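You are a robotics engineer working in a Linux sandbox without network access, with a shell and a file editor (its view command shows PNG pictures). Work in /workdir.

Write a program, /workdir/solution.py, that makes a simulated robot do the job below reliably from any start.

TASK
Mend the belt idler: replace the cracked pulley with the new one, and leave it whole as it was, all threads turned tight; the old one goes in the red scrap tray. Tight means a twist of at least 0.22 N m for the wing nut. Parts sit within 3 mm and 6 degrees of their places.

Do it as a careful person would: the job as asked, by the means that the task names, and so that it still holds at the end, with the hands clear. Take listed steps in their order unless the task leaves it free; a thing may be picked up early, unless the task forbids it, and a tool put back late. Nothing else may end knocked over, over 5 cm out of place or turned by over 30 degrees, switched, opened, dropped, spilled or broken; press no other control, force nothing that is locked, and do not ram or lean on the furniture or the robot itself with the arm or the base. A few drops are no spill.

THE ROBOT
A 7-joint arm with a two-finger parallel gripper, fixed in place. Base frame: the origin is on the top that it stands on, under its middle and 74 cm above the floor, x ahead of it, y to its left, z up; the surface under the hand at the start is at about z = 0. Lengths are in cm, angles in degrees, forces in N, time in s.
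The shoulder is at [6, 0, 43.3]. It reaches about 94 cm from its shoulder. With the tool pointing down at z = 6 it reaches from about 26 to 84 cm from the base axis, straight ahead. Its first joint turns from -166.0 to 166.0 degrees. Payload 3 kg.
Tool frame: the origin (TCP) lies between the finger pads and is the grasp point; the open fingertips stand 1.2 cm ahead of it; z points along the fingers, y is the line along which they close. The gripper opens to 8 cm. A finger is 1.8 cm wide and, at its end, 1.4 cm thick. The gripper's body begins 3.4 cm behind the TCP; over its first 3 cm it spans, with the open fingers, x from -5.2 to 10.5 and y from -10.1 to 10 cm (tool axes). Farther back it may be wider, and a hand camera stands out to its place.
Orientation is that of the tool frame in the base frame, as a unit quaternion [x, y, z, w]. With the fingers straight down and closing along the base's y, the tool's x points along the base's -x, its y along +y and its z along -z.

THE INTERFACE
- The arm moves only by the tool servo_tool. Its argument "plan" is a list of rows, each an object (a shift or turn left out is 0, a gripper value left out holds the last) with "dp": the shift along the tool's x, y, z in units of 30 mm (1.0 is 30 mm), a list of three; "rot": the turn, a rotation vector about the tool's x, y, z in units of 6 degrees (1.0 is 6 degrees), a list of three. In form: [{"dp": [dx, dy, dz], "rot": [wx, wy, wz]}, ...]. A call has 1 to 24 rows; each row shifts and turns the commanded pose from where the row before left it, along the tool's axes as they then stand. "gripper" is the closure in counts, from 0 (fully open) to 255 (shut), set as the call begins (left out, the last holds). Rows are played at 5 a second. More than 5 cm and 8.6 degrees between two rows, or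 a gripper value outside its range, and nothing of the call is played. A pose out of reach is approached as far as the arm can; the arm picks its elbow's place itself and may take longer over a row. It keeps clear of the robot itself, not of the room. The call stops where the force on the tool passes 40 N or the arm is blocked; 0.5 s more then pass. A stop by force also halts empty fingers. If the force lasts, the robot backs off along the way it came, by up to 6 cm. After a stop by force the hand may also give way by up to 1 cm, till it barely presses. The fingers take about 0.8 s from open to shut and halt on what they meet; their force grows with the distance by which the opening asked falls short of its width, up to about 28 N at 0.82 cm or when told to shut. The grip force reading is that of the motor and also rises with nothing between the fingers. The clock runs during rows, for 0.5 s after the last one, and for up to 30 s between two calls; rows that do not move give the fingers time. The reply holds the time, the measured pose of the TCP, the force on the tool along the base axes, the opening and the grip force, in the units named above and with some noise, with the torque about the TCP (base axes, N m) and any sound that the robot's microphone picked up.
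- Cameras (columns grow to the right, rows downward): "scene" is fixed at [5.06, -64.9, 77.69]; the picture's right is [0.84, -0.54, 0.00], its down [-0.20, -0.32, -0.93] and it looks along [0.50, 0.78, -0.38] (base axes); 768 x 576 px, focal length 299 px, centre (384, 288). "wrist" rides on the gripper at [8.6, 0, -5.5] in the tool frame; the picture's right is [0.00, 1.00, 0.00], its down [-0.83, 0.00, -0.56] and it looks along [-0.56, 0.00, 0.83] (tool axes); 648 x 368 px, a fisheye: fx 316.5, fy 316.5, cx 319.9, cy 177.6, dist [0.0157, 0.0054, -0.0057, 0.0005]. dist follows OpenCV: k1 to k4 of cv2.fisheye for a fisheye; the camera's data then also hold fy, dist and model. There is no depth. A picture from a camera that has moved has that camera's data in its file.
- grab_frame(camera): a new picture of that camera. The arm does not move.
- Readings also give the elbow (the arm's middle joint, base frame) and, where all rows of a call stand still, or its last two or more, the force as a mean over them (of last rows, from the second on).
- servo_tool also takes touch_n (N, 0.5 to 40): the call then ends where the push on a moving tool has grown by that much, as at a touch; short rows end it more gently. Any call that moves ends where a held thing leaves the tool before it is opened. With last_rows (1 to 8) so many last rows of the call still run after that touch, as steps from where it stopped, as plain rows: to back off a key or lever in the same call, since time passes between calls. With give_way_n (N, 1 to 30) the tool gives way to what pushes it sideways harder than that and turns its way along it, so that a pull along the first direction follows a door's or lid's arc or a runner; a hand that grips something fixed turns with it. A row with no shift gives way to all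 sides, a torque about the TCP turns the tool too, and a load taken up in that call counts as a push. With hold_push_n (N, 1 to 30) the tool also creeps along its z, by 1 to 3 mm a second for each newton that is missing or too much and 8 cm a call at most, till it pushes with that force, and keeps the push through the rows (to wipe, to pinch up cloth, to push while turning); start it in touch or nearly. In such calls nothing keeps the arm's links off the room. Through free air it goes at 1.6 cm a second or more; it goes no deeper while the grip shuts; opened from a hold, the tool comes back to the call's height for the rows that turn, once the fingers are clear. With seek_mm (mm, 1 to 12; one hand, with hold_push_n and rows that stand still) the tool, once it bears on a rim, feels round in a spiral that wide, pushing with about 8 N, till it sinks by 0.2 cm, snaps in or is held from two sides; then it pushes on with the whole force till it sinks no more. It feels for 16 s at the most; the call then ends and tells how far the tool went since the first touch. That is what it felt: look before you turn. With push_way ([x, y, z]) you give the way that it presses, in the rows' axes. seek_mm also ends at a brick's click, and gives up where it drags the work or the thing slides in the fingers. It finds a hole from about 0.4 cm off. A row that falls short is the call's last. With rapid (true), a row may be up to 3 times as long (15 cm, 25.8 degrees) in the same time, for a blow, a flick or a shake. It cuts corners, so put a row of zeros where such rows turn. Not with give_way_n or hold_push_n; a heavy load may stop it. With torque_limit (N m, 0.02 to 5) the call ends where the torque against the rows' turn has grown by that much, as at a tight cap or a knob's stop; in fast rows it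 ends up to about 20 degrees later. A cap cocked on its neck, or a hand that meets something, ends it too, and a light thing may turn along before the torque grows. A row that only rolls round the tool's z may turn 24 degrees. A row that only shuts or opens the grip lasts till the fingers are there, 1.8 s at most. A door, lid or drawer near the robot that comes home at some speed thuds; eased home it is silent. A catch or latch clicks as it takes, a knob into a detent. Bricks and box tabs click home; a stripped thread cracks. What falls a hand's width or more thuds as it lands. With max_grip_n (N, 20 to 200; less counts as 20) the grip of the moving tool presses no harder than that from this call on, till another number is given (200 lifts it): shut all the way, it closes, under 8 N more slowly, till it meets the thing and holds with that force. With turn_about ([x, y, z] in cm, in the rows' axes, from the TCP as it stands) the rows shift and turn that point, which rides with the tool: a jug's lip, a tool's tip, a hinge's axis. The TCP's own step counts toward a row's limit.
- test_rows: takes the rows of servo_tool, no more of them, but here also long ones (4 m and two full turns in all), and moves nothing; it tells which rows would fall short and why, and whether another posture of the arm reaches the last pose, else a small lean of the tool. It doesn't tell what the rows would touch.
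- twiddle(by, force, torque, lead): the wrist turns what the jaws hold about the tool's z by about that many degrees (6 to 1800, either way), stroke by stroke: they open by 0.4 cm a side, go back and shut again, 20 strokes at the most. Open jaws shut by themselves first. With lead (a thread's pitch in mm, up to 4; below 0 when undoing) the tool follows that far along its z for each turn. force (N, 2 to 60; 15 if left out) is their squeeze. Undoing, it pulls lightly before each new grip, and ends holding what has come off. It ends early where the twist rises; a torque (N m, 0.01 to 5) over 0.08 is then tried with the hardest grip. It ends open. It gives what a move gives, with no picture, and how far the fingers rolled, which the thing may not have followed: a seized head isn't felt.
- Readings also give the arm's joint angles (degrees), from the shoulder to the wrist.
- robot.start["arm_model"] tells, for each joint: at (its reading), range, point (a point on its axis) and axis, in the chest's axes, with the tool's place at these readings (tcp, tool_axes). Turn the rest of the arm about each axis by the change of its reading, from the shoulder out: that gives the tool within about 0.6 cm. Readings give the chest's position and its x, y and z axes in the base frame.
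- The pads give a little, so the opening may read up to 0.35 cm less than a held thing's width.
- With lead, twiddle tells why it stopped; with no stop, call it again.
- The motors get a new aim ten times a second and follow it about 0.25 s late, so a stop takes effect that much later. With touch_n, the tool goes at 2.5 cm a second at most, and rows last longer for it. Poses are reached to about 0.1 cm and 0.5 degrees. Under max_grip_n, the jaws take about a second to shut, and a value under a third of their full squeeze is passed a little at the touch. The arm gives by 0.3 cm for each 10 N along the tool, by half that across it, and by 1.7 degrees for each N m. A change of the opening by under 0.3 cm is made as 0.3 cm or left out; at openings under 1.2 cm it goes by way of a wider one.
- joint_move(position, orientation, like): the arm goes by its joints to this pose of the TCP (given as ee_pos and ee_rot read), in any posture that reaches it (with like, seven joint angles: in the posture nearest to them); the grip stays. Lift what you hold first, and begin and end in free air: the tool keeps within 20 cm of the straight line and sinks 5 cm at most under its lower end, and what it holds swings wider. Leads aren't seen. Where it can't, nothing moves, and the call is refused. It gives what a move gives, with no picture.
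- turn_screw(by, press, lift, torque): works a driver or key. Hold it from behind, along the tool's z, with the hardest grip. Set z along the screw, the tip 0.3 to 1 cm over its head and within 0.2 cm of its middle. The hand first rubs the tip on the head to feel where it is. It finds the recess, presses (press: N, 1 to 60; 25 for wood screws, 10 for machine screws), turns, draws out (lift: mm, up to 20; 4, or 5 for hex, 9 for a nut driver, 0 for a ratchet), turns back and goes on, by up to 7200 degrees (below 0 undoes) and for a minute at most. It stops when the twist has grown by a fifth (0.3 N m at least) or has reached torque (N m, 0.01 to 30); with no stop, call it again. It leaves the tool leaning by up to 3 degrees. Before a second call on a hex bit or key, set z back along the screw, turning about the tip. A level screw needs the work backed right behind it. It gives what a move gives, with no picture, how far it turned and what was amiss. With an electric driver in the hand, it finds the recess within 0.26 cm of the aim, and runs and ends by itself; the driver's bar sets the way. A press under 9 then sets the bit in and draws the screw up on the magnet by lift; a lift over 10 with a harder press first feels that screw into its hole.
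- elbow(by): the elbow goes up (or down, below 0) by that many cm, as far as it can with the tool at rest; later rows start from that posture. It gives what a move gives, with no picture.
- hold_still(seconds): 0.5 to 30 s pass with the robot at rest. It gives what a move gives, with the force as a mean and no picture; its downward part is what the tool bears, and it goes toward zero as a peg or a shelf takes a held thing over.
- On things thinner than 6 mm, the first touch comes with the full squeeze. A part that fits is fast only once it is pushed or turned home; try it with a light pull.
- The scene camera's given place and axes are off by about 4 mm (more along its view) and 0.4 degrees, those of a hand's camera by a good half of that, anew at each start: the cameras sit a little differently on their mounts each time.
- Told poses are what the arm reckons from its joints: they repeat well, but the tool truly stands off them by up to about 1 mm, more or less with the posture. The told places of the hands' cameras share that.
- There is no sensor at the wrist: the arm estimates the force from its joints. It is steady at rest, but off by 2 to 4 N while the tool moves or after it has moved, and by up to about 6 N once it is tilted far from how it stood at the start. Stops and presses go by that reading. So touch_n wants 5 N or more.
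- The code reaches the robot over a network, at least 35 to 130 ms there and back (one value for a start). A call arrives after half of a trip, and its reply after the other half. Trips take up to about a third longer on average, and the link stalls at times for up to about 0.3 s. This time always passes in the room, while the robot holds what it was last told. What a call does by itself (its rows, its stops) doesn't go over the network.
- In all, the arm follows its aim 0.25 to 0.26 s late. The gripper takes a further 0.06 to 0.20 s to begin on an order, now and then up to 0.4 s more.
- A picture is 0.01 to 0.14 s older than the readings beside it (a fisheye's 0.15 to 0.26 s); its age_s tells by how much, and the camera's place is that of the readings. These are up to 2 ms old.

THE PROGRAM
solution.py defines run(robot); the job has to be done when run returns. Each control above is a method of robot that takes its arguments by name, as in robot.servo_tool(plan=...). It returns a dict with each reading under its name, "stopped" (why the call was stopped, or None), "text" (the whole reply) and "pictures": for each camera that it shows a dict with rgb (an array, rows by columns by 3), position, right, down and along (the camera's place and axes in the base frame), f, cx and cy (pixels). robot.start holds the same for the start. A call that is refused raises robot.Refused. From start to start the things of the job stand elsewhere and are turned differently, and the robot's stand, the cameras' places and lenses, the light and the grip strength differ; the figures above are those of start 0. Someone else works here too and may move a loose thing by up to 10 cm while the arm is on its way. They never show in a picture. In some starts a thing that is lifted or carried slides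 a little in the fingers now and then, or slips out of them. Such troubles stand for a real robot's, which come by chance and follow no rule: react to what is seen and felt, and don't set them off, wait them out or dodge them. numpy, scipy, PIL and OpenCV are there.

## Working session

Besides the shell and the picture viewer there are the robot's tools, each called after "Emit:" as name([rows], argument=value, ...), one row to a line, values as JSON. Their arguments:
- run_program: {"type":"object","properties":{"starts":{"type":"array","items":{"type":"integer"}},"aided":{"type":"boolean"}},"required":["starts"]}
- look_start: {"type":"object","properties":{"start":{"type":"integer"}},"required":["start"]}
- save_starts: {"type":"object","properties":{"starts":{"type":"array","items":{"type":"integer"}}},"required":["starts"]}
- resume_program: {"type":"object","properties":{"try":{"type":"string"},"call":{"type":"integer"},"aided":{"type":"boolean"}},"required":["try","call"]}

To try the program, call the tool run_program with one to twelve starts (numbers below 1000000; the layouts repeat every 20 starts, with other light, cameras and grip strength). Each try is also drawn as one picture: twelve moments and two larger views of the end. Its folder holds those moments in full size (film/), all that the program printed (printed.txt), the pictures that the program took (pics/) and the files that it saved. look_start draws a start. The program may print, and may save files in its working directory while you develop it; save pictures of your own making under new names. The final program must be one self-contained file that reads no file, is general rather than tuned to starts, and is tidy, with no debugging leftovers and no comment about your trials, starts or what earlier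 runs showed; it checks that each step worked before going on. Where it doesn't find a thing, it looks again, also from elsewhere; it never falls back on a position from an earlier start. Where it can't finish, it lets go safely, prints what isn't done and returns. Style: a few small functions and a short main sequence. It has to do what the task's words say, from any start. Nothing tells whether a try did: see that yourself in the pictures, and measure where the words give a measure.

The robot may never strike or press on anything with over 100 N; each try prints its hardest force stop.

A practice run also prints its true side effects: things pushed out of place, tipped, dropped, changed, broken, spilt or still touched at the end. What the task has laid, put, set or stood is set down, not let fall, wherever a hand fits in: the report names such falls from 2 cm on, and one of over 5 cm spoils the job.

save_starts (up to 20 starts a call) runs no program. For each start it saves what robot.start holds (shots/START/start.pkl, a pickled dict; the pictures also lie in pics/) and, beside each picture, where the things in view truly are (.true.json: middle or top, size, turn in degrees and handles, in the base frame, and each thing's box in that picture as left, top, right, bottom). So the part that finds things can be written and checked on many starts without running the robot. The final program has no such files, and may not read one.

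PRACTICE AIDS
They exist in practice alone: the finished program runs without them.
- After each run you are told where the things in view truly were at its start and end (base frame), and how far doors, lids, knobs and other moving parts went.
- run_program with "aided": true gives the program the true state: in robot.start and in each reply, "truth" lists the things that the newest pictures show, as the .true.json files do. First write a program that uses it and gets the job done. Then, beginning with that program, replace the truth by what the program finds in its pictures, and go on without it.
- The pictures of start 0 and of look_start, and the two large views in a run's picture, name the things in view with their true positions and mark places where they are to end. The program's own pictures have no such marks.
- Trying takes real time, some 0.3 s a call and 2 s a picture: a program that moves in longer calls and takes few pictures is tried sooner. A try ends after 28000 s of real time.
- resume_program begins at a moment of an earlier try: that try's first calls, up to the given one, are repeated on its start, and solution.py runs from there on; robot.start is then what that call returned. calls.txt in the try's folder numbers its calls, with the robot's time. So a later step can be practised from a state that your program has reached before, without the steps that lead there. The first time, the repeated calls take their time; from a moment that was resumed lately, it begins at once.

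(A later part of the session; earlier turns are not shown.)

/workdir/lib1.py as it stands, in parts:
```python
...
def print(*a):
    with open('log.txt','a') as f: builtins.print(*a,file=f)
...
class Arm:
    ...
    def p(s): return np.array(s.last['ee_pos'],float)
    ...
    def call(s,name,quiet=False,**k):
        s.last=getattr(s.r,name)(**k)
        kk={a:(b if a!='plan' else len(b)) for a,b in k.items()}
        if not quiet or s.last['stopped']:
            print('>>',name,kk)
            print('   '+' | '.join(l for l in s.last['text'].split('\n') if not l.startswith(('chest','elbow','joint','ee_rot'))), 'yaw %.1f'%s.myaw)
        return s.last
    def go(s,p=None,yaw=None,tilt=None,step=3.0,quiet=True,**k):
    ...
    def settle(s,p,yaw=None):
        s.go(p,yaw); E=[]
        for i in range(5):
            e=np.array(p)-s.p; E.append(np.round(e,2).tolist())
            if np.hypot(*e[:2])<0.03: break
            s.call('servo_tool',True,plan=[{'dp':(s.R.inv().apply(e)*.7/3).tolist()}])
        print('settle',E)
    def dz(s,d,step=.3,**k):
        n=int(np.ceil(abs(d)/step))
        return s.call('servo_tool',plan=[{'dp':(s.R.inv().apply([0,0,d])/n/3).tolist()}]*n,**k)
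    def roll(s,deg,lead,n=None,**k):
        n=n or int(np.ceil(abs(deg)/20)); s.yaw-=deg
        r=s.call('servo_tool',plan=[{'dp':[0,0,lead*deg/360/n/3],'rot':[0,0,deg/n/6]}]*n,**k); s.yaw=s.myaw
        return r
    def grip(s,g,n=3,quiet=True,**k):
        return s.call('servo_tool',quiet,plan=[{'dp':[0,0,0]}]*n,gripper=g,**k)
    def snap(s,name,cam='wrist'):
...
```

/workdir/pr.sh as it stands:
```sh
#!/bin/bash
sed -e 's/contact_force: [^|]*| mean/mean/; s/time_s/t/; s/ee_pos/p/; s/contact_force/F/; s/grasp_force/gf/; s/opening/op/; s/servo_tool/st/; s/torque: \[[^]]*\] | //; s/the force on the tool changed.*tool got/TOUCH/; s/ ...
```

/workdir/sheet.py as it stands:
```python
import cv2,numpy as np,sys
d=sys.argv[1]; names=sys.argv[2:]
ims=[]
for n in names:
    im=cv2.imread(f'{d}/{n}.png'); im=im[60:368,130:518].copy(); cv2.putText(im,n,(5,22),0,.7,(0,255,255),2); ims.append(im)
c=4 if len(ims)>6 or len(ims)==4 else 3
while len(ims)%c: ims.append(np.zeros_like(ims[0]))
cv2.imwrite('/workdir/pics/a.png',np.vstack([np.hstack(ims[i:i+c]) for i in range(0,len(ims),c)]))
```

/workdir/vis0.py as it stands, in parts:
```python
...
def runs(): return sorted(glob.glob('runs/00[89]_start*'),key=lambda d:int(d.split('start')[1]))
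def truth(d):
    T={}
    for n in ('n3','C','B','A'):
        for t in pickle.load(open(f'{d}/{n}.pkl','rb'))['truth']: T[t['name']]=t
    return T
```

```bash
cd /workdir && python3 - <<'E'
import cv2,numpy as np
from vis0 import *
R=runs()
ims=[cv2.resize(cv2.imread(d+'/B.png'),(486,276)) for d in R[:20]]
cv2.imwrite('pics/a.png',np.vstack([np.hstack(ims[i:i+4]) for i in range(0,20,4)]))
print(R)
print(truth(R[0]))
E
ls runs/007_start0 runs/006_start0 runs/004_start0 runs/003_start0
```

```text
['runs/008_start0', 'runs/008_start1', 'runs/008_start2', 'runs/008_start3', 'runs/008_start4', 'runs/008_start5', 'runs/008_start7', 'runs/008_start8', 'runs/008_start9', 'runs/008_start10', 'runs/009_start11', 'runs/009_start12', 'runs/009_start13', 'runs/009_start14', 'runs/009_start15', 'runs/009_start16', 'runs/009_start17', 'runs/009_start18', 'runs/009_start19', 'runs/009_start22']
{'new pulley': {'name': 'new pulley', 'centre': [32.0, 9.5, 1.3], 'size': [5.4, 5.4, 2.5], 'yaw': -173.0, 'tilt': 0, 'foot_top_z': [0.0, 2.5]}, 'spacer collar': {'name': 'spacer collar', 'centre': [56.5, 21.0, 6.6], 'size': [2.4, 2.4, 1.2], 'yaw': 0.0, 'tilt': 0, 'foot_top_z': [6.0, 7.2]}, 'wing nut': {'name': 'wing nut', 'centre': [56.5, 21.0, 8.4], 'size': [4.4, 1.8, 2.3], 'yaw': 0.0, 'tilt': 0, 'foot_top_z': [7.2, 9.5]}, 'cracked pulley': {'name': 'cracked pulley', 'centre': [56.5, 21.0, 4.7], 'size': [5.4, 5.4, 2.5], 'yaw': 0.0, 'tilt': 0, 'foot_top_z': [3.4, 5.9]}, 'red scrap tray': {'name': 'red scrap tray', 'top': [76.4, 12.1, 0.4], 'size': [14.4, 11.4], 'yaw': -24.0}, 'scrap tray': {'name': 'scrap tray', 'centre': [76.4, 12.1, 1.8], 'size': [16.0, 13.0, 3.5], 'yaw': -24.0, 'tilt': 0, 'foot_top_z': [0.0, 3.5]}, 'leaflet': {'name': 'leaflet', 'centre': [48.1, 53.8, 13.3], 'size': [42.0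, 19.3, 26.5], 'yaw': -5.0, 'tilt': 0, 'foot_top_z': [0.0, 26.5]}, 'ribbon reel': {'name': 'ribbon reel', 'centre': [37.0, -11.0, 0.9], 'size': [4.4, 4.4, 1.8], 'yaw': -9.0, 'tilt': 0, 'foot_top_z': [0.0, 1.8]}}
runs/003_start0:
calls.txt
film
film.png
pics
printed.txt
solution.py
t0.pkl
t0.png
t1.pkl
t1.png
t2.pkl
t2.png
t3.pkl
t3.png
t4.pkl
t4.png
t5.pkl
t5.png

runs/004_start0:
calls.txt
film
film.png
pics
printed.txt
solution.py
u0.pkl
u0.png
u1.pkl
u1.png
u2.pkl
u2.png
v0.pkl
v0.png
v1.pkl
v1.png

runs/006_start0:
a0.pkl
a0.png
a1.pkl
a1.png
a10.pkl
a10.png
a11.pkl
a11.png
a2.pkl
a2.png
a3.pkl
a3.png
a4.pkl
a4.png
a5.pkl
a5.png
a6.pkl
a6.png
a7.pkl
a7.png
a8.pkl
a8.png
a9.pkl
a9.png
calls.txt
film
film.png
pics
printed.txt
solution.py

runs/007_start0:
b0.pkl
b0.png
b1.pkl
b1.png
b10.pkl
b10.png
b11.pkl
b11.png
b12.pkl
b12.png
b2.pkl
b2.png
b3.pkl
b3.png
b4.pkl
b4.png
b5.pkl
b5.png
b6.pkl
b6.png
b7.pkl
b7.png
b8.pkl
b8.png
b9.pkl
b9.png
calls.txt
film
film.png
pics
printed.txt
solution.py
```

View /workdir/pics/a.png

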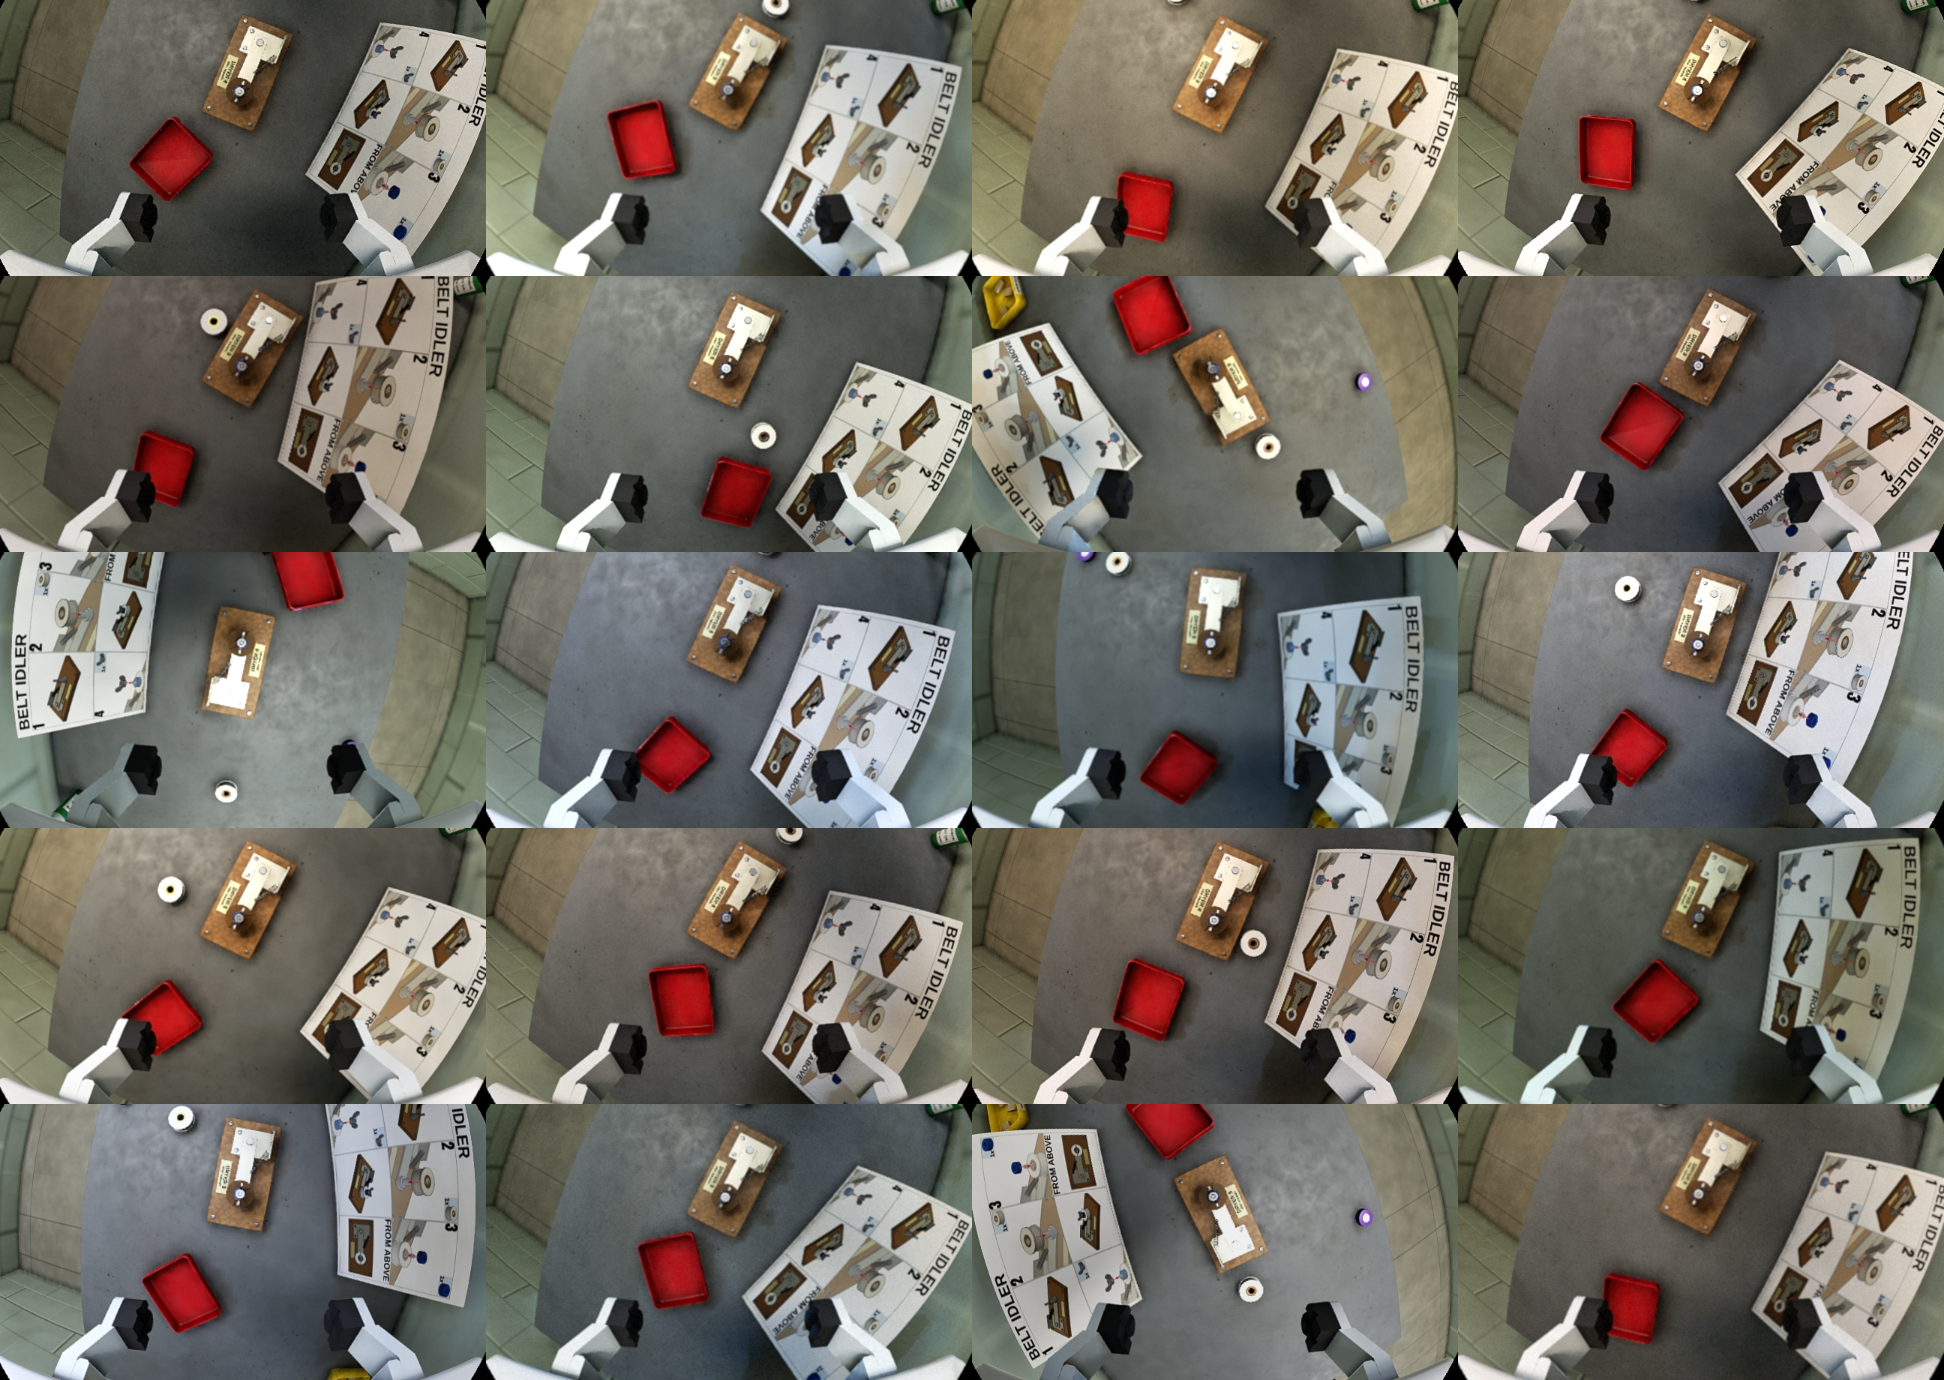

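View /workdir/start0/pics/000_scene.png

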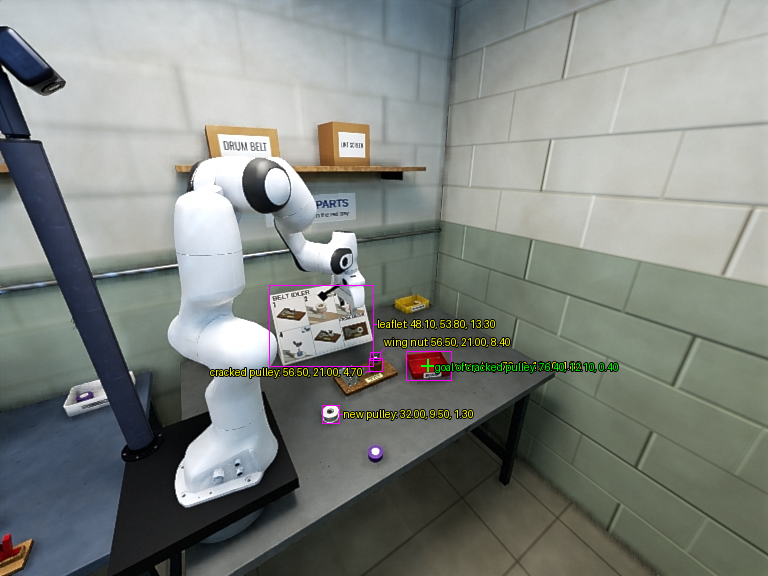

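```bash
cd /workdir && sed -n '/^def run/,$p' runs/006_start0/solution.py; echo ------; sed -n '/^def run/,$p' runs/007_start0/solution.py; echo -----; sed -n '/^def run/,$p' runs/004_start0/solution.py; tail -5 runs/007_start0/calls.txt; python3 sheet.py runs/006_start0 a0 a1 a2 a3 a4 a5 a6 a7 a8 a9 a10 a11
```

```text
def run(robot):
    a=Arm(robot)
    a.go([53,21,13],down(180)); a.go([53,21,13],down(90)); a.go([53,21,13],down(0))
    a.go([48,3,13],down(0))
    for i in range(3): a.call('servo_tool',plan=[{'dp':[0,0,0]}])
    for i in range(3): a.call('hold_still',seconds=0.5)
    for i in range(4): a.call('servo_tool',plan=[{'dp':[0.01,0,0]}])
    a.go([48,3,3],down(0))
    a.go([48,3,1.2],down(0),step=.3,touch_n=6)
    a.snap('a0')
    a.grip(70,n=3)
    a.go([48,3,8],down(0))
    a.snap('a1')
    a.go([48,3,14],down(0))
    a.go([56.5,21,14],down(0))
    a.go([56.5,21,7.4],down(0),step=1,gripper=120)
    a.snap('a2')
    a.grip(200,n=3,max_grip_n=20)
    a.snap('a3')
    a.go([56.5,21,13],down(0),step=1)
    a.snap('a4')
    a.go([58,3,13],down(0))
    a.go([58,3,3],down(0))
    a.go([58,3,1.0],down(0),step=.3,touch_n=6)
    a.grip(120,n=3)
    a.go([58,3,8],down(0),gripper=120)
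    a.snap('a5')
    a.go([58,3,14],down(0),gripper=0)
    a.go([56.5,21,14],down(0))
    a.go([56.5,21,4.7],down(0),step=1)
    a.snap('a6')
    a.grip(110,n=3,max_grip_n=20)
    a.snap('a7')
    a.go([56.5,21,13],down(0),step=1)
    a.snap('a8')
    a.go([76.4,12.1,13],down(-24))
    a.go([76.4,12.1,3],down(-24))
    a.go([76.4,12.1,1.2],down(-24),step=.3,touch_n=6)
    a.grip(30,n=3)
    a.snap('a9')
    a.go([76.4,12.1,14],down(-24))
    a.go([56.5,21,14],down(0),gripper=0)
    a.go([56.5,21,10],down(0))
    a.snap('a10')
    a.go([56.5,21,10],down(90))
    a.go([56.5,24,10],down(90))
    a.snap('a11')
    a.go([56.5,21,14],down(0))
------
def run(robot):
    a=Arm(robot); S=np.array([56.5,21,0])
    a.go([32,9.5,14]); a.go([32,9.5,6]); a.snap('b0'); a.settle([32,9.5,2.0]); a.grip(255,quiet=False,max_grip_n=200); a.snap('b1')
    a.go([32,9.5,12],quiet=False); a.go(S+[0,0,12],quiet=False); a.snap('b2'); a.settle(S+[0,0,10.8])
    a.dz(-5.7,touch_n=8); a.snap('b3'); a.grip(0); a.go(S+[0,0,12]); a.snap('b4')
    a.go([57,4,12]); a.go([57,4,6]); a.snap('b5')
    pic=pickle.load(open('b5.pkl','rb'))['pic']
    import os
    C=a.T['spacer collar']['centre'] if 'spacer collar' in a.T else [55.7,4.15]
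    a.settle([C[0],C[1],1.4]); a.grip(255,quiet=False); a.snap('b6')
    a.go([C[0],C[1],11],quiet=False); a.go(S+[0,0,11],quiet=False); a.snap('b7'); a.settle(S+[0,0,10.2])
    a.dz(-3,touch_n=8); a.snap('b8'); a.grip(100); a.go(S+[0,0,12]); a.snap('b9')
    a.go([47.9,3,12],gripper=50); a.settle([47.9,3,1.7]); a.grip(255,quiet=False); a.snap('b10')
    a.go([47.9,3,11],quiet=False); a.go(S+[0,0,11],180,quiet=False); a.snap('b11'); a.settle(S+[0,0,10.4])
    a.dz(-1.5,touch_n=6); a.snap('b12')
-----
def run(robot):
    a=Arm(robot)
    z=9.6
    a.go([56.5,21,z],down(180))
    a.go([56.5,21,z],down(90))
    for i in range(10):
        a.grip(135,n=3,max_grip_n=20)
        roll(a,-180,0.125)
        z+=0.0625
        r=a.call('hold_still',seconds=0.5)
        f0=r['mean force'][2]
        r=a.call('servo_tool',plan=[{'dp':[0,0,-0.05]}]*2+[{'dp':[0,0,0]}]*3)
        a.snap(f'u{i}')
        if r['mean force'][2]-f0>-2 and i>1: break
        a.go([56.5,21,z],None)
        a.grip(70,n=2)
        a.go([56.5,21,z],down(180),turn=8)
        a.go([56.5,21,z],down(90),turn=8)
    a.go([56.5,21,13],None,step=1)
    a.snap('v0')
    a.go([53.5,21,13],None,step=1)
    a.snap('v1')
149 377.6 s servo_tool
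150 378.4 s servo_tool
151 379.2 s servo_tool
152 380.6 s servo_tool
153 380.7 s grab_frame
```

View /workdir/pics/a.png

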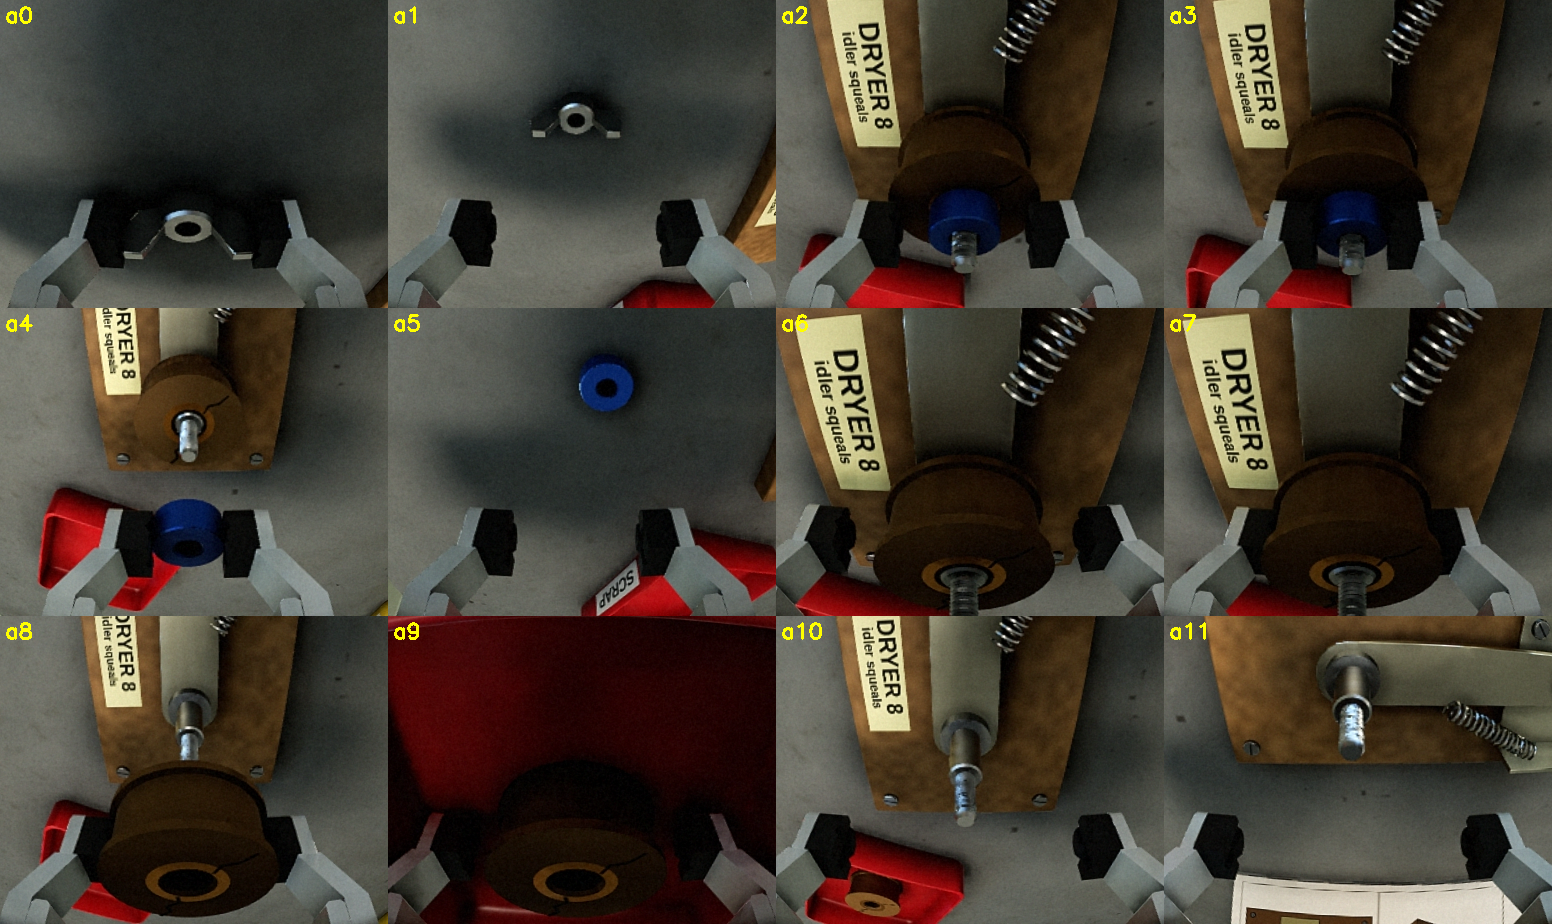

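```bash
cd /workdir && cp lib1.py solution.py && cat >> solution.py <<'E'
def az(p): return np.degrees(np.arctan2(p[1],p[0]-6))
def near(y,ref): return ref-90+(y-ref+90)%180
def where(a,name,tag,guess):
    a.go([guess[0],guess[1],11]); a.grip(0,2); a.snap(tag)
    t=a.T[name]; return np.array(t['centre'][:2]+[0]),t['yaw']
def run(robot):
    a=Arm(robot); T={t['name']:t for t in robot.start['truth']}
    S=np.array(T['wing nut']['centre'][:2]+[0]); N=np.array(T['new pulley']['centre'][:2]+[0]); A=az(S)
    Y=near(T['wing nut']['yaw']+90,A-45)
    Z=np.array([0,0,1.])
    a.go(S+14*Z,Y); a.grip(70); a.settle(S+8.9*Z); z=8.9
    for i in range(13):
        a.grip(255,quiet=False); a.roll(-180,.125); z+=.0625
        a.snap('u%d'%i)
        if i==12: break
        a.grip(70,2); a.go(S+z*Z,a.yaw-180)
    a.go(S+13*Z,quiet=False); a.go(S+13*Z,Y)
    P1=S+[-8,-18,0]; P2=S+[2,-18,0]
    a.go(P1+13*Z); a.go(P1+3*Z); a.dz(-1.8,.15,touch_n=6); a.grip(70); a.go(P1+12*Z); a.snap('c0')
    a.go(S+13*Z); a.settle(S+7.4*Z); a.grip(255,quiet=False); a.go(S+12*Z); a.snap('c1')
    a.go(P2+12*Z); a.go(P2+2.5*Z); a.dz(-1.8,.15,touch_n=6); a.grip(100); a.go(P2+12*Z); a.snap('c2'); a.grip(0)
    a.go(S+13*Z); a.settle(S+5.4*Z); a.grip(255,quiet=False); a.go(S+12*Z); a.snap('c3')
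    Q=np.array(T['scrap tray']['centre'][:2]+[0])
    a.go(Q+12*Z); a.go(Q+3.4*Z); a.dz(-1.8,.15,touch_n=6); a.grip(30); a.go(Q+13*Z); a.snap('c4')
    a.go(S+13*Z); N,_=where(a,'new pulley','c5',N); a.settle(N+2*Z); a.grip(255,quiet=False); a.go(N+12*Z); a.go(S+12*Z); a.snap('c6'); a.settle(S+10.8*Z)
    a.dz(-3,.15,touch_n=8); a.dz(-3,.15,touch_n=8); a.grip(0); a.go(S+13*Z); a.snap('c7')
    C,_=where(a,'spacer collar','c8',P2); a.settle(C+1.4*Z); a.grip(255,quiet=False); a.go(C+12*Z); a.go(S+12*Z); a.snap('c9'); a.settle(S+10.2*Z)
    a.dz(-3.3,.15,touch_n=8); a.snap('d0'); a.grip(100); a.go(S+13*Z); a.snap('d1')
    C,y=where(a,'wing nut','d2',P1); a.go(None,near(y+90,Y)); a.grip(70); a.settle(C+1.7*Z); a.grip(255,quiet=False); a.go(C+12*Z); a.go(S+12*Z,A+135); a.snap('d3'); a.settle(S+10.6*Z)
    a.dz(-1.5,.1,touch_n=6); a.snap('d4')
E
```

```text
(no output)
```

Emit:
run_program(starts=[0], aided=true)

```text
start 0: the program ran to its end; ended at 287 s after 177 calls; force stops 0; side effects: id nut is still touched; picture: runs/010_start0/film.png
truly, at the start (base frame, cm): new pulley middle [32.0, 9.5, 1.3], turned -173.0 degrees; spacer collar middle [56.5, 21.0, 6.6], turned 0.0 degrees; wing nut middle [56.5, 21.0, 8.4], turned 0.0 degrees; cracked pulley middle [56.5, 21.0, 4.7], turned 0.0 degrees; red scrap tray top [76.4, 12.1, 0.4], turned -24.0 degrees; leaflet middle [48.1, 53.8, 13.3], turned -5.0 degrees; scrap tray middle [76.4, 12.1, 1.8], turned -24.0 degrees
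truly, at the end (base frame, cm): new pulley middle [56.5, 21.0, 4.7], turned -173.0 degrees; spacer collar middle [56.4, 21.0, 6.6], turned -41.0 degrees; wing nut middle [56.5, 21.0, 9.1], turned -112.0 degrees; cracked pulley middle [76.4, 12.2, 1.7], turned 0.0 degrees; red scrap tray top [76.4, 12.1, 0.4], turned -24.0 degrees; scrap tray middle [76.4, 12.1, 1.8], turned -24.0 degrees; leaflet middle [48.1, 53.8, 13.3], turned -5.0 degrees; ribbon reel middle [37.0, -11.0, 0.9], turned -9.0 degrees
```

```bash
cd /workdir && bash pr.sh runs/010_start0/log.txt 230 | tail -75; python3 sheet.py runs/010_start0 u0 u6 u12 c0 c1 c2 c3 c4 c5 c6 c7 c8 c9 d0 d1 d2 d3 d4; tail -3 runs/010_start0/calls.txt
```

```text
>> st {'plan': 9} t: 10.4 | p: [56.56, 21.06, 8.96] | F: [0.9, -3.1, 1.6] | op: 4.27 | gf: 28.0 yaw 90.4
   truth u0 [('new pulle', [32.0, 9.5, 1.3], -173.0, 0), ('spacer co', [56.5, 21.0, 6.6], 0.0, 0), ('wing nut', [56.5, 21.0, 8.4], -180.0, 0)]
>> st {'plan': 3, 'gripper': 255} t: 18.6 | p: [56.57, 21.04, 8.97] | mean force: [3.29, -2.22, 0.46] | op: 4.27 | gf: 28.2 yaw -90.2
>> st {'plan': 9} t: 21.0 | p: [56.54, 21.0, 9.02] | F: [2.6, -1.3, -0.4] | op: 4.27 | gf: 28.2 yaw 90.3
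   truth u1 [('new pulle', [32.0, 9.5, 1.3], -173.0, 0), ('spacer co', [56.5, 21.0, 6.6], 0.0, 0), ('wing nut', [56.5, 21.0, 8.5], 1.0, 0)]
>> st {'plan': 3, 'gripper': 255} t: 29.3 | p: [56.58, 21.0, 9.08] | mean force: [1.99, -1.73, 0.88] | op: 4.27 | gf: 28.0 yaw -89.7
>> st {'plan': 9} t: 31.7 | p: [56.56, 21.01, 9.11] | F: [3.4, -2.6, 0.2] | op: 4.27 | gf: 28.0 yaw 90.6
   truth u2 [('new pulle', [32.0, 9.5, 1.3], -173.0, 0), ('spacer co', [56.5, 21.0, 6.6], 0.0, 0), ('wing nut', [56.5, 21.0, 8.6], -179.0, 0)]
>> st {'plan': 3, 'gripper': 255} t: 40.0 | p: [56.57, 21.01, 9.19] | mean force: [0.85, -2.29, 0.52] | op: 4.27 | gf: 28.3 yaw -89.7
>> st {'plan': 9} t: 42.4 | p: [56.56, 21.0, 9.22] | F: [2.7, 0.5, 0.0] | op: 4.27 | gf: 28.7 yaw 90.4
   truth u3 [('new pulle', [32.0, 9.5, 1.3], -173.0, 0), ('spacer co', [56.5, 21.0, 6.6], 0.0, 0), ('wing nut', [56.5, 21.0, 8.6], 1.0, 0)]
>> st {'plan': 3, 'gripper': 255} t: 51.0 | p: [56.56, 21.05, 9.22] | mean force: [3.13, -1.14, 0.92] | op: 4.27 | gf: 27.6 yaw -89.6
>> st {'plan': 9} t: 53.5 | p: [56.55, 20.98, 9.25] | F: [3.8, -2.2, 1.0] | op: 4.27 | gf: 27.9 yaw 90.9
   truth u4 [('new pulle', [32.0, 9.5, 1.3], -173.0, 0), ('spacer co', [56.5, 21.0, 6.6], 0.0, 0), ('wing nut', [56.5, 21.0, 8.7], -178.0, 0)]
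>> st {'plan': 3, 'gripper': 255} t: 61.8 | p: [56.55, 21.0, 9.05] | mean force: [2.31, -1.46, 0.77] | op: 4.27 | gf: 28.1 yaw -89.0
>> st {'plan': 9} t: 64.2 | p: [56.55, 20.99, 9.08] | F: [4.0, -2.1, 0.4] | op: 4.27 | gf: 27.4 yaw 91.1
   truth u5 [('new pulle', [32.0, 9.5, 1.3], -173.0, 0), ('spacer co', [56.5, 21.0, 6.6], 0.0, 0), ('wing nut', [56.5, 21.0, 8.7], 2.0, 0)]
>> st {'plan': 3, 'gripper': 255} t: 73.2 | p: [56.57, 21.03, 9.24] | mean force: [2.41, -2.14, 0.91] | op: 4.27 | gf: 27.8 yaw -89.0
>> st {'plan': 9} t: 75.6 | p: [56.55, 21.01, 9.28] | F: [3.7, -3.9, -0.3] | op: 4.27 | gf: 27.8 yaw 91.5
   truth u6 [('new pulle', [32.0, 9.5, 1.3], -173.0, 0), ('spacer co', [56.5, 21.0, 6.6], 0.0, 0), ('wing nut', [56.5, 21.0, 8.8], -177.0, 0)]
>> st {'plan': 3, 'gripper': 255} t: 84.3 | p: [56.57, 21.03, 9.24] | mean force: [2.25, -3.19, -0.56] | op: 4.27 | gf: 27.6 yaw -89.0
>> st {'plan': 9} t: 86.7 | p: [56.55, 21.0, 9.28] | F: [5.3, -2.0, -0.7] | op: 4.27 | gf: 27.6 yaw 91.5
   truth u7 [('new pulle', [32.0, 9.5, 1.3], -173.0, 0), ('spacer co', [56.5, 21.0, 6.6], 0.0, 0), ('wing nut', [56.5, 21.0, 8.9], 3.0, 0)]
>> st {'plan': 3, 'gripper': 255} t: 96.3 | p: [56.58, 21.03, 9.37] | mean force: [1.73, -0.73, 0.24] | op: 4.27 | gf: 28.1 yaw -89.4
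>> st {'plan': 9} t: 98.7 | p: [56.57, 21.01, 9.41] | F: [2.6, -1.8, 0.3] | op: 4.27 | gf: 27.5 yaw 91.5
   truth u8 [('new pulle', [32.0, 9.5, 1.3], -173.0, 0), ('spacer co', [56.5, 21.0, 6.6], 0.0, 0), ('wing nut', [56.5, 21.0, 8.9], -176.0, 0)]
>> st {'plan': 3, 'gripper': 255} t: 106.9 | p: [56.58, 21.05, 9.46] | mean force: [2.44, -1.78, -0.27] | op: 4.27 | gf: 27.6 yaw -88.9
>> st {'plan': 9} t: 109.3 | p: [56.57, 21.01, 9.5] | F: [4.4, -4.6, 0.4] | op: 4.27 | gf: 27.8 yaw 91.6
   truth u9 [('new pulle', [32.0, 9.5, 1.3], -173.0, 0), ('spacer co', [56.5, 21.0, 6.6], 0.0, 0), ('wing nut', [56.5, 21.0, 9.0], 4.0, 0)]
>> st {'plan': 3, 'gripper': 255} t: 117.9 | p: [56.57, 21.06, 9.57] | mean force: [0.84, 0.17, 1.03] | op: 4.27 | gf: 27.5 yaw -88.1
>> st {'plan': 9} t: 120.3 | p: [56.55, 20.96, 9.6] | F: [3.1, -3.8, 0.0] | op: 4.27 | gf: 28.2 yaw 92.1
   truth u10 [('new pulle', [32.0, 9.5, 1.3], -173.0, 0), ('spacer co', [56.5, 21.0, 6.6], 0.0, 0), ('wing nut', [56.5, 21.0, 9.1], -175.0, 0)]
>> st {'plan': 3, 'gripper': 255} t: 128.6 | p: [56.56, 21.05, 9.69] | mean force: [1.61, -2.0, 1.84] | op: 4.27 | gf: 28.4 yaw -88.1
>> st {'plan': 9} t: 131.0 | p: [56.54, 21.0, 9.74] | F: [2.8, -3.6, -0.7] | op: 4.27 | gf: 28.0 yaw 92.6
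   truth u11 [('new pulle', [32.0, 9.5, 1.3], -173.0, 0), ('spacer co', [56.5, 21.0, 6.6], 0.0, 0), ('wing nut', [56.5, 21.0, 9.1], 5.0, 0)]
>> st {'plan': 3, 'gripper': 255} t: 139.3 | p: [56.55, 21.07, 9.75] | mean force: [1.44, -1.82, 0.23] | op: 4.27 | gf: 27.6 yaw -87.4
>> st {'plan': 9} t: 141.8 | p: [56.53, 20.96, 9.84] | F: [1.7, -1.5, -0.1] | op: 4.27 | gf: 27.8 yaw 92.8
   truth u12 [('new pulle', [32.0, 9.5, 1.3], -173.0, 0), ('spacer co', [56.5, 21.0, 6.6], 0.0, 0), ('wing nut', [56.5, 21.0, 9.2], -175.0, 1)]
>> st {'plan': 2} t: 143.0 | p: [56.45, 21.06, 12.93] | F: [0.8, -0.4, -3.5] | op: 4.27 | gf: 27.8 yaw 92.6
>> st {'plan': 12, 'touch_n': 6} t: 155.7 | p: [48.58, 2.99, 1.76] | F: [1.0, -0.6, 1.1] | op: 4.27 | gf: 28.0 | stopped in row 12: TOUCH yaw -90.0
   truth c0 [('new pulle', [32.0, 9.5, 1.3], -173.0, 0), ('wing nut', [48.5, 3.0, 1.2], 2.0, 0)]
settle [[-0.08, -0.04, -0.04], [0.01, 0.04, -0.01], [0.01, 0.03, -0.01], [0.03, -0.09, -0.02], [0.02, -0.04, -0.02]]
>> st {'plan': 3, 'gripper': 255} t: 167.7 | p: [56.56, 20.97, 7.41] | mean force: [0.02, -0.8, 0.85] | op: 2.33 | gf: 28.2 yaw -89.6
   truth c1 [('new pulle', [32.0, 9.5, 1.3], -173.0, 0), ('spacer co', [56.4, 21.0, 11.2], -1.0, 1), ('wing nut', [48.5, 3.0, 1.2], 2.0, 0)]
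>> st {'plan': 7} t: 170.9 | p: [58.49, 3.09, 11.98] | F: [0.8, -0.7, 0.4] | op: 0.0 | gf: 19.3 | heard: thud | stopped in row 7: the held thing left the tool; the commanded pose is now the measured one yaw -90.0
>> st {'plan': 12, 'touch_n': 6} t: 175.0 | p: [58.49, 3.06, 1.25] | F: [-0.5, 0.1, 1.2] | op: 0.0 | gf: 19.1 | stopped in row 10: TOUCH yaw -89.9
   truth c2 [('new pulle', [32.0, 9.5, 1.3], -173.0, 0), ('spacer co', [58.9, 7.7, 0.6], -40.0, 0), ('wing nut', [48.5, 3.0, 1.2], 2.0, 0)]
settle [[0.0, -0.01, -0.04]]
>> st {'plan': 3, 'gripper': 255} t: 184.6 | p: [56.51, 21.0, 5.42] | mean force: [0.51, -0.2, 0.22] | op: 5.3 | gf: 27.6 yaw -90.0
   truth c3 [('new pulle', [32.0, 9.5, 1.3], -173.0, 0), ('wing nut', [48.5, 3.0, 1.2], 2.0, 0)]
>> st {'plan': 12, 'touch_n': 6} t: 191.8 | p: [76.48, 12.19, 2.44] | F: [-0.9, 0.0, 1.4] | op: 5.3 | gf: 27.7 | stopped in row 10: TOUCH yaw -89.9
   truth c4 [('new pulle', [32.0, 9.5, 1.3], -173.0, 0), ('spacer co', [58.9, 7.7, 0.6], -40.0, 0), ('wing nut', [48.5, 3.0, 1.2], 2.0, 0)]
   truth c5 [('new pulle', [32.0, 9.5, 1.3], -173.0, 0), ('spacer co', [58.9, 7.7, 0.6], -40.0, 0), ('wing nut', [48.5, 3.0, 1.2], 2.0, 0)]
settle [[0.01, 0.11, -0.01], [-0.03, 0.01, -0.02], [-0.03, 0.01, -0.02], [-0.03, 0.01, -0.02], [0.05, -0.03, -0.04]]
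>> st {'plan': 3, 'gripper': 255} t: 208.0 | p: [32.0, 9.52, 1.97] | mean force: [1.5, 0.7, 1.73] | op: 5.26 | gf: 28.0 yaw -90.0
   truth c6 [('new pulle', [56.4, 21.1, 11.1], -172.0, 0), ('wing nut', [48.5, 3.0, 1.2], 2.0, 0)]
settle [[0.04, 0.02, -0.06], [0.06, 0.03, -0.07], [-0.05, 0.08, 0.08], [-0.01, -0.09, -0.05], [0.05, 0.02, 0.01]]
>> st {'plan': 20, 'touch_n': 8} t: 221.6 | p: [56.5, 21.02, 7.83] | F: [0.3, -1.7, 1.3] | op: 5.26 | gf: 27.5 yaw -90.3
>> st {'plan': 20, 'touch_n': 8} t: 226.4 | p: [56.52, 21.02, 5.39] | F: [-0.6, -1.5, 1.1] | op: 5.26 | gf: 28.2 | stopped in row 20: TOUCH yaw -90.3
   truth c7 [('new pulle', [56.5, 21.0, 4.7], -173.0, 0), ('spacer co', [58.9, 7.7, 0.6], -40.0, 0), ('wing nut', [48.5, 3.0, 1.2], 2.0, 0)]
   truth c8 [('new pulle', [56.5, 21.0, 4.7], -173.0, 0), ('spacer co', [58.9, 7.7, 0.6], -40.0, 0), ('wing nut', [48.5, 3.0, 1.2], 2.0, 0)]
settle [[-0.05, -0.04, 0.0], [-0.03, 0.0, -0.01], [-0.03, 0.0, -0.01], [0.04, 0.08, 0.01], [-0.03, -0.02, 0.0]]
>> st {'plan': 3, 'gripper': 255} t: 239.8 | p: [58.92, 7.71, 1.39] | mean force: [1.6, -1.94, 0.76] | op: 2.28 | gf: 28.0 yaw -89.8
   truth c9 [('new pulle', [56.5, 21.0, 4.7], -173.0, 0), ('spacer co', [56.5, 20.9, 11.3], -40.0, 0), ('wing nut', [48.5, 3.0, 1.2], 2.0, 0)]
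settle [[0.09, -0.03, 0.06], [0.09, -0.02, 0.05], [-0.04, -0.07, -0.04], [0.01, 0.03, -0.04], [0.02, 0.02, -0.05]]
>> st {'plan': 22, 'touch_n': 8} t: 253.4 | p: [56.5, 21.04, 7.42] | F: [-0.2, -0.6, 0.3] | op: 2.28 | gf: 27.9 | stopped in row 21: TOUCH yaw -90.2
   truth d0 [('new pulle', [56.5, 21.0, 4.7], -173.0, 0), ('spacer co', [56.4, 21.0, 6.6], -41.0, 0), ('wing nut', [48.5, 3.0, 1.2], 2.0, 0)]
   truth d1 [('new pulle', [56.5, 21.0, 4.7], -173.0, 0), ('spacer co', [56.4, 21.0, 6.6], -41.0, 0), ('wing nut', [48.5, 3.0, 1.2], 2.0, 0)]
   truth d2 [('new pulle', [56.5, 21.0, 4.7], -173.0, 0), ('wing nut', [48.5, 3.0, 1.2], 2.0, 0)]
settle [[0.05, 0.0, -0.04], [0.07, -0.01, -0.01], [-0.03, 0.05, 0.02], [-0.02, 0.05, 0.02], [0.02, -0.07, -0.02]]
>> st {'plan': 3, 'gripper': 255} t: 269.1 | p: [48.51, 3.0, 1.68] | mean force: [-0.36, -0.97, 0.13] | op: 4.27 | gf: 27.8 yaw -88.1
   truth d3 [('new pulle', [56.5, 21.0, 4.7], -173.0, 0), ('spacer co', [56.4, 21.0, 6.6], -41.0, 0), ('wing nut', [56.3, 21.0, 11.5], -112.0, 0)]
settle [[0.02, -0.04, -0.05], [-0.06, 0.05, 0.05], [0.03, -0.01, -0.04], [0.03, -0.01, -0.03], [-0.04, 0.04, 0.1]]
>> st {'plan': 15, 'touch_n': 6} t: 286.6 | p: [56.54, 21.0, 9.68] | F: [-0.3, -1.4, 1.4] | op: 4.27 | gf: 27.6 | stopped in row 13: TOUCH yaw 157.5
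   truth d4 [('new pulle', [56.5, 21.0, 4.7], -173.0, 0), ('spacer co', [56.4, 21.0, 6.6], -41.0, 0), ('wing nut', [56.5, 21.0, 9.1], -112.0, 0)]
175 283.5 s servo_tool
176 286.6 s servo_tool
177 286.7 s grab_frame
```

View /workdir/pics/a.png

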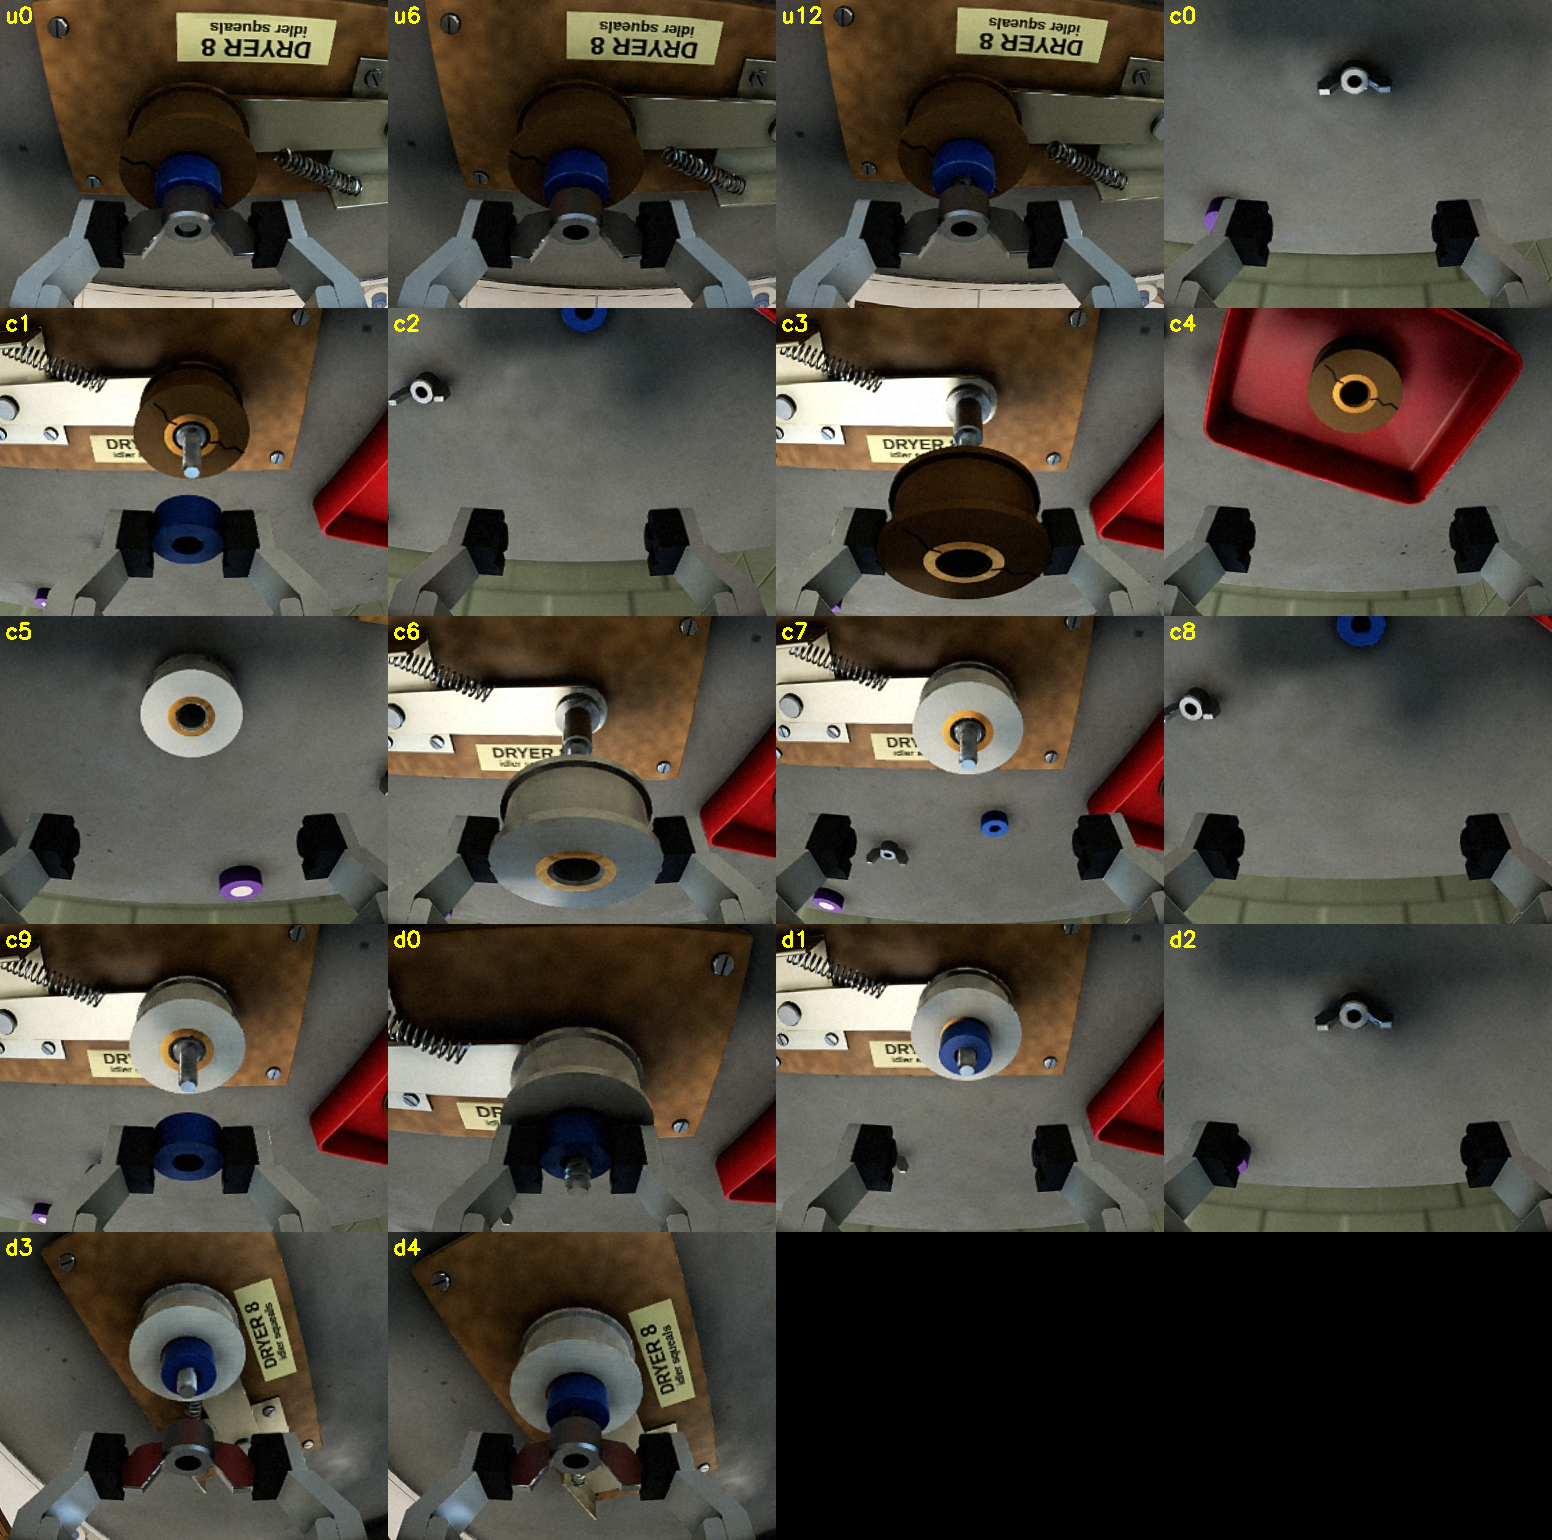

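```bash
cd /workdir && cp lib1.py solution.py && sed -i 's/,t.get(.yaw.),t.get(.tilt.))/,t.get("yaw"),t.get("tilt"),t.get("foot_top_z"))/' solution.py && cat >> solution.py <<'E'
def run(robot):
    a=Arm(robot,157); S=np.array([56.5,21,0]); Z=np.array([0,0,1.]); z=9.62
    for i in range(16):
        if i: a.grip(255,4,quiet=False)
        r=a.roll(180,.125,torque_limit=0.15); z-=.0625
        a.snap('u%d'%i)
        if r['stopped']: break
        a.grip(70,2); a.go(S+z*Z,a.yaw+180)
    a.grip(255,4,quiet=False)
    for i in range(12):
        r=a.call('servo_tool',plan=[{'rot':[0,0,.5]}]+[{'dp':[0,0,0]}]*3); a.snap('v%d'%i)
        if abs(r['torque'][2])>.6: break
E
```

```text
(no output)
```

Emit:
resume_program(try="runs/010_start0", call=177, aided=true)

```text
start 0: the program ran to its end; ended at 321 s after 33 calls; force stops 0; side effects: id nut is still touched; picture: runs/011_start0/film.png
truly, at the start (base frame, cm): new pulley middle [32.0, 9.5, 1.3], turned -173.0 degrees; spacer collar middle [56.5, 21.0, 6.6], turned 0.0 degrees; wing nut middle [56.5, 21.0, 8.4], turned 0.0 degrees; cracked pulley middle [56.5, 21.0, 4.7], turned 0.0 degrees; red scrap tray top [76.4, 12.1, 0.4], turned -24.0 degrees; leaflet middle [48.1, 53.8, 13.3], turned -5.0 degrees; scrap tray middle [76.4, 12.1, 1.8], turned -24.0 degrees
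truly, at the end (base frame, cm): new pulley middle [56.5, 21.0, 4.7], turned -173.0 degrees; spacer collar middle [56.4, 21.0, 6.6], turned -41.0 degrees; wing nut middle [56.5, 21.0, 9.0], turned -18.0 degrees; cracked pulley middle [76.4, 12.2, 1.7], turned 0.0 degrees; red scrap tray top [76.4, 12.1, 0.4], turned -24.0 degrees; scrap tray middle [76.4, 12.1, 1.8], turned -24.0 degrees; leaflet middle [48.1, 53.8, 13.3], turned -5.0 degrees; ribbon reel middle [37.0, -11.0, 0.9], turned -9.0 degrees
```

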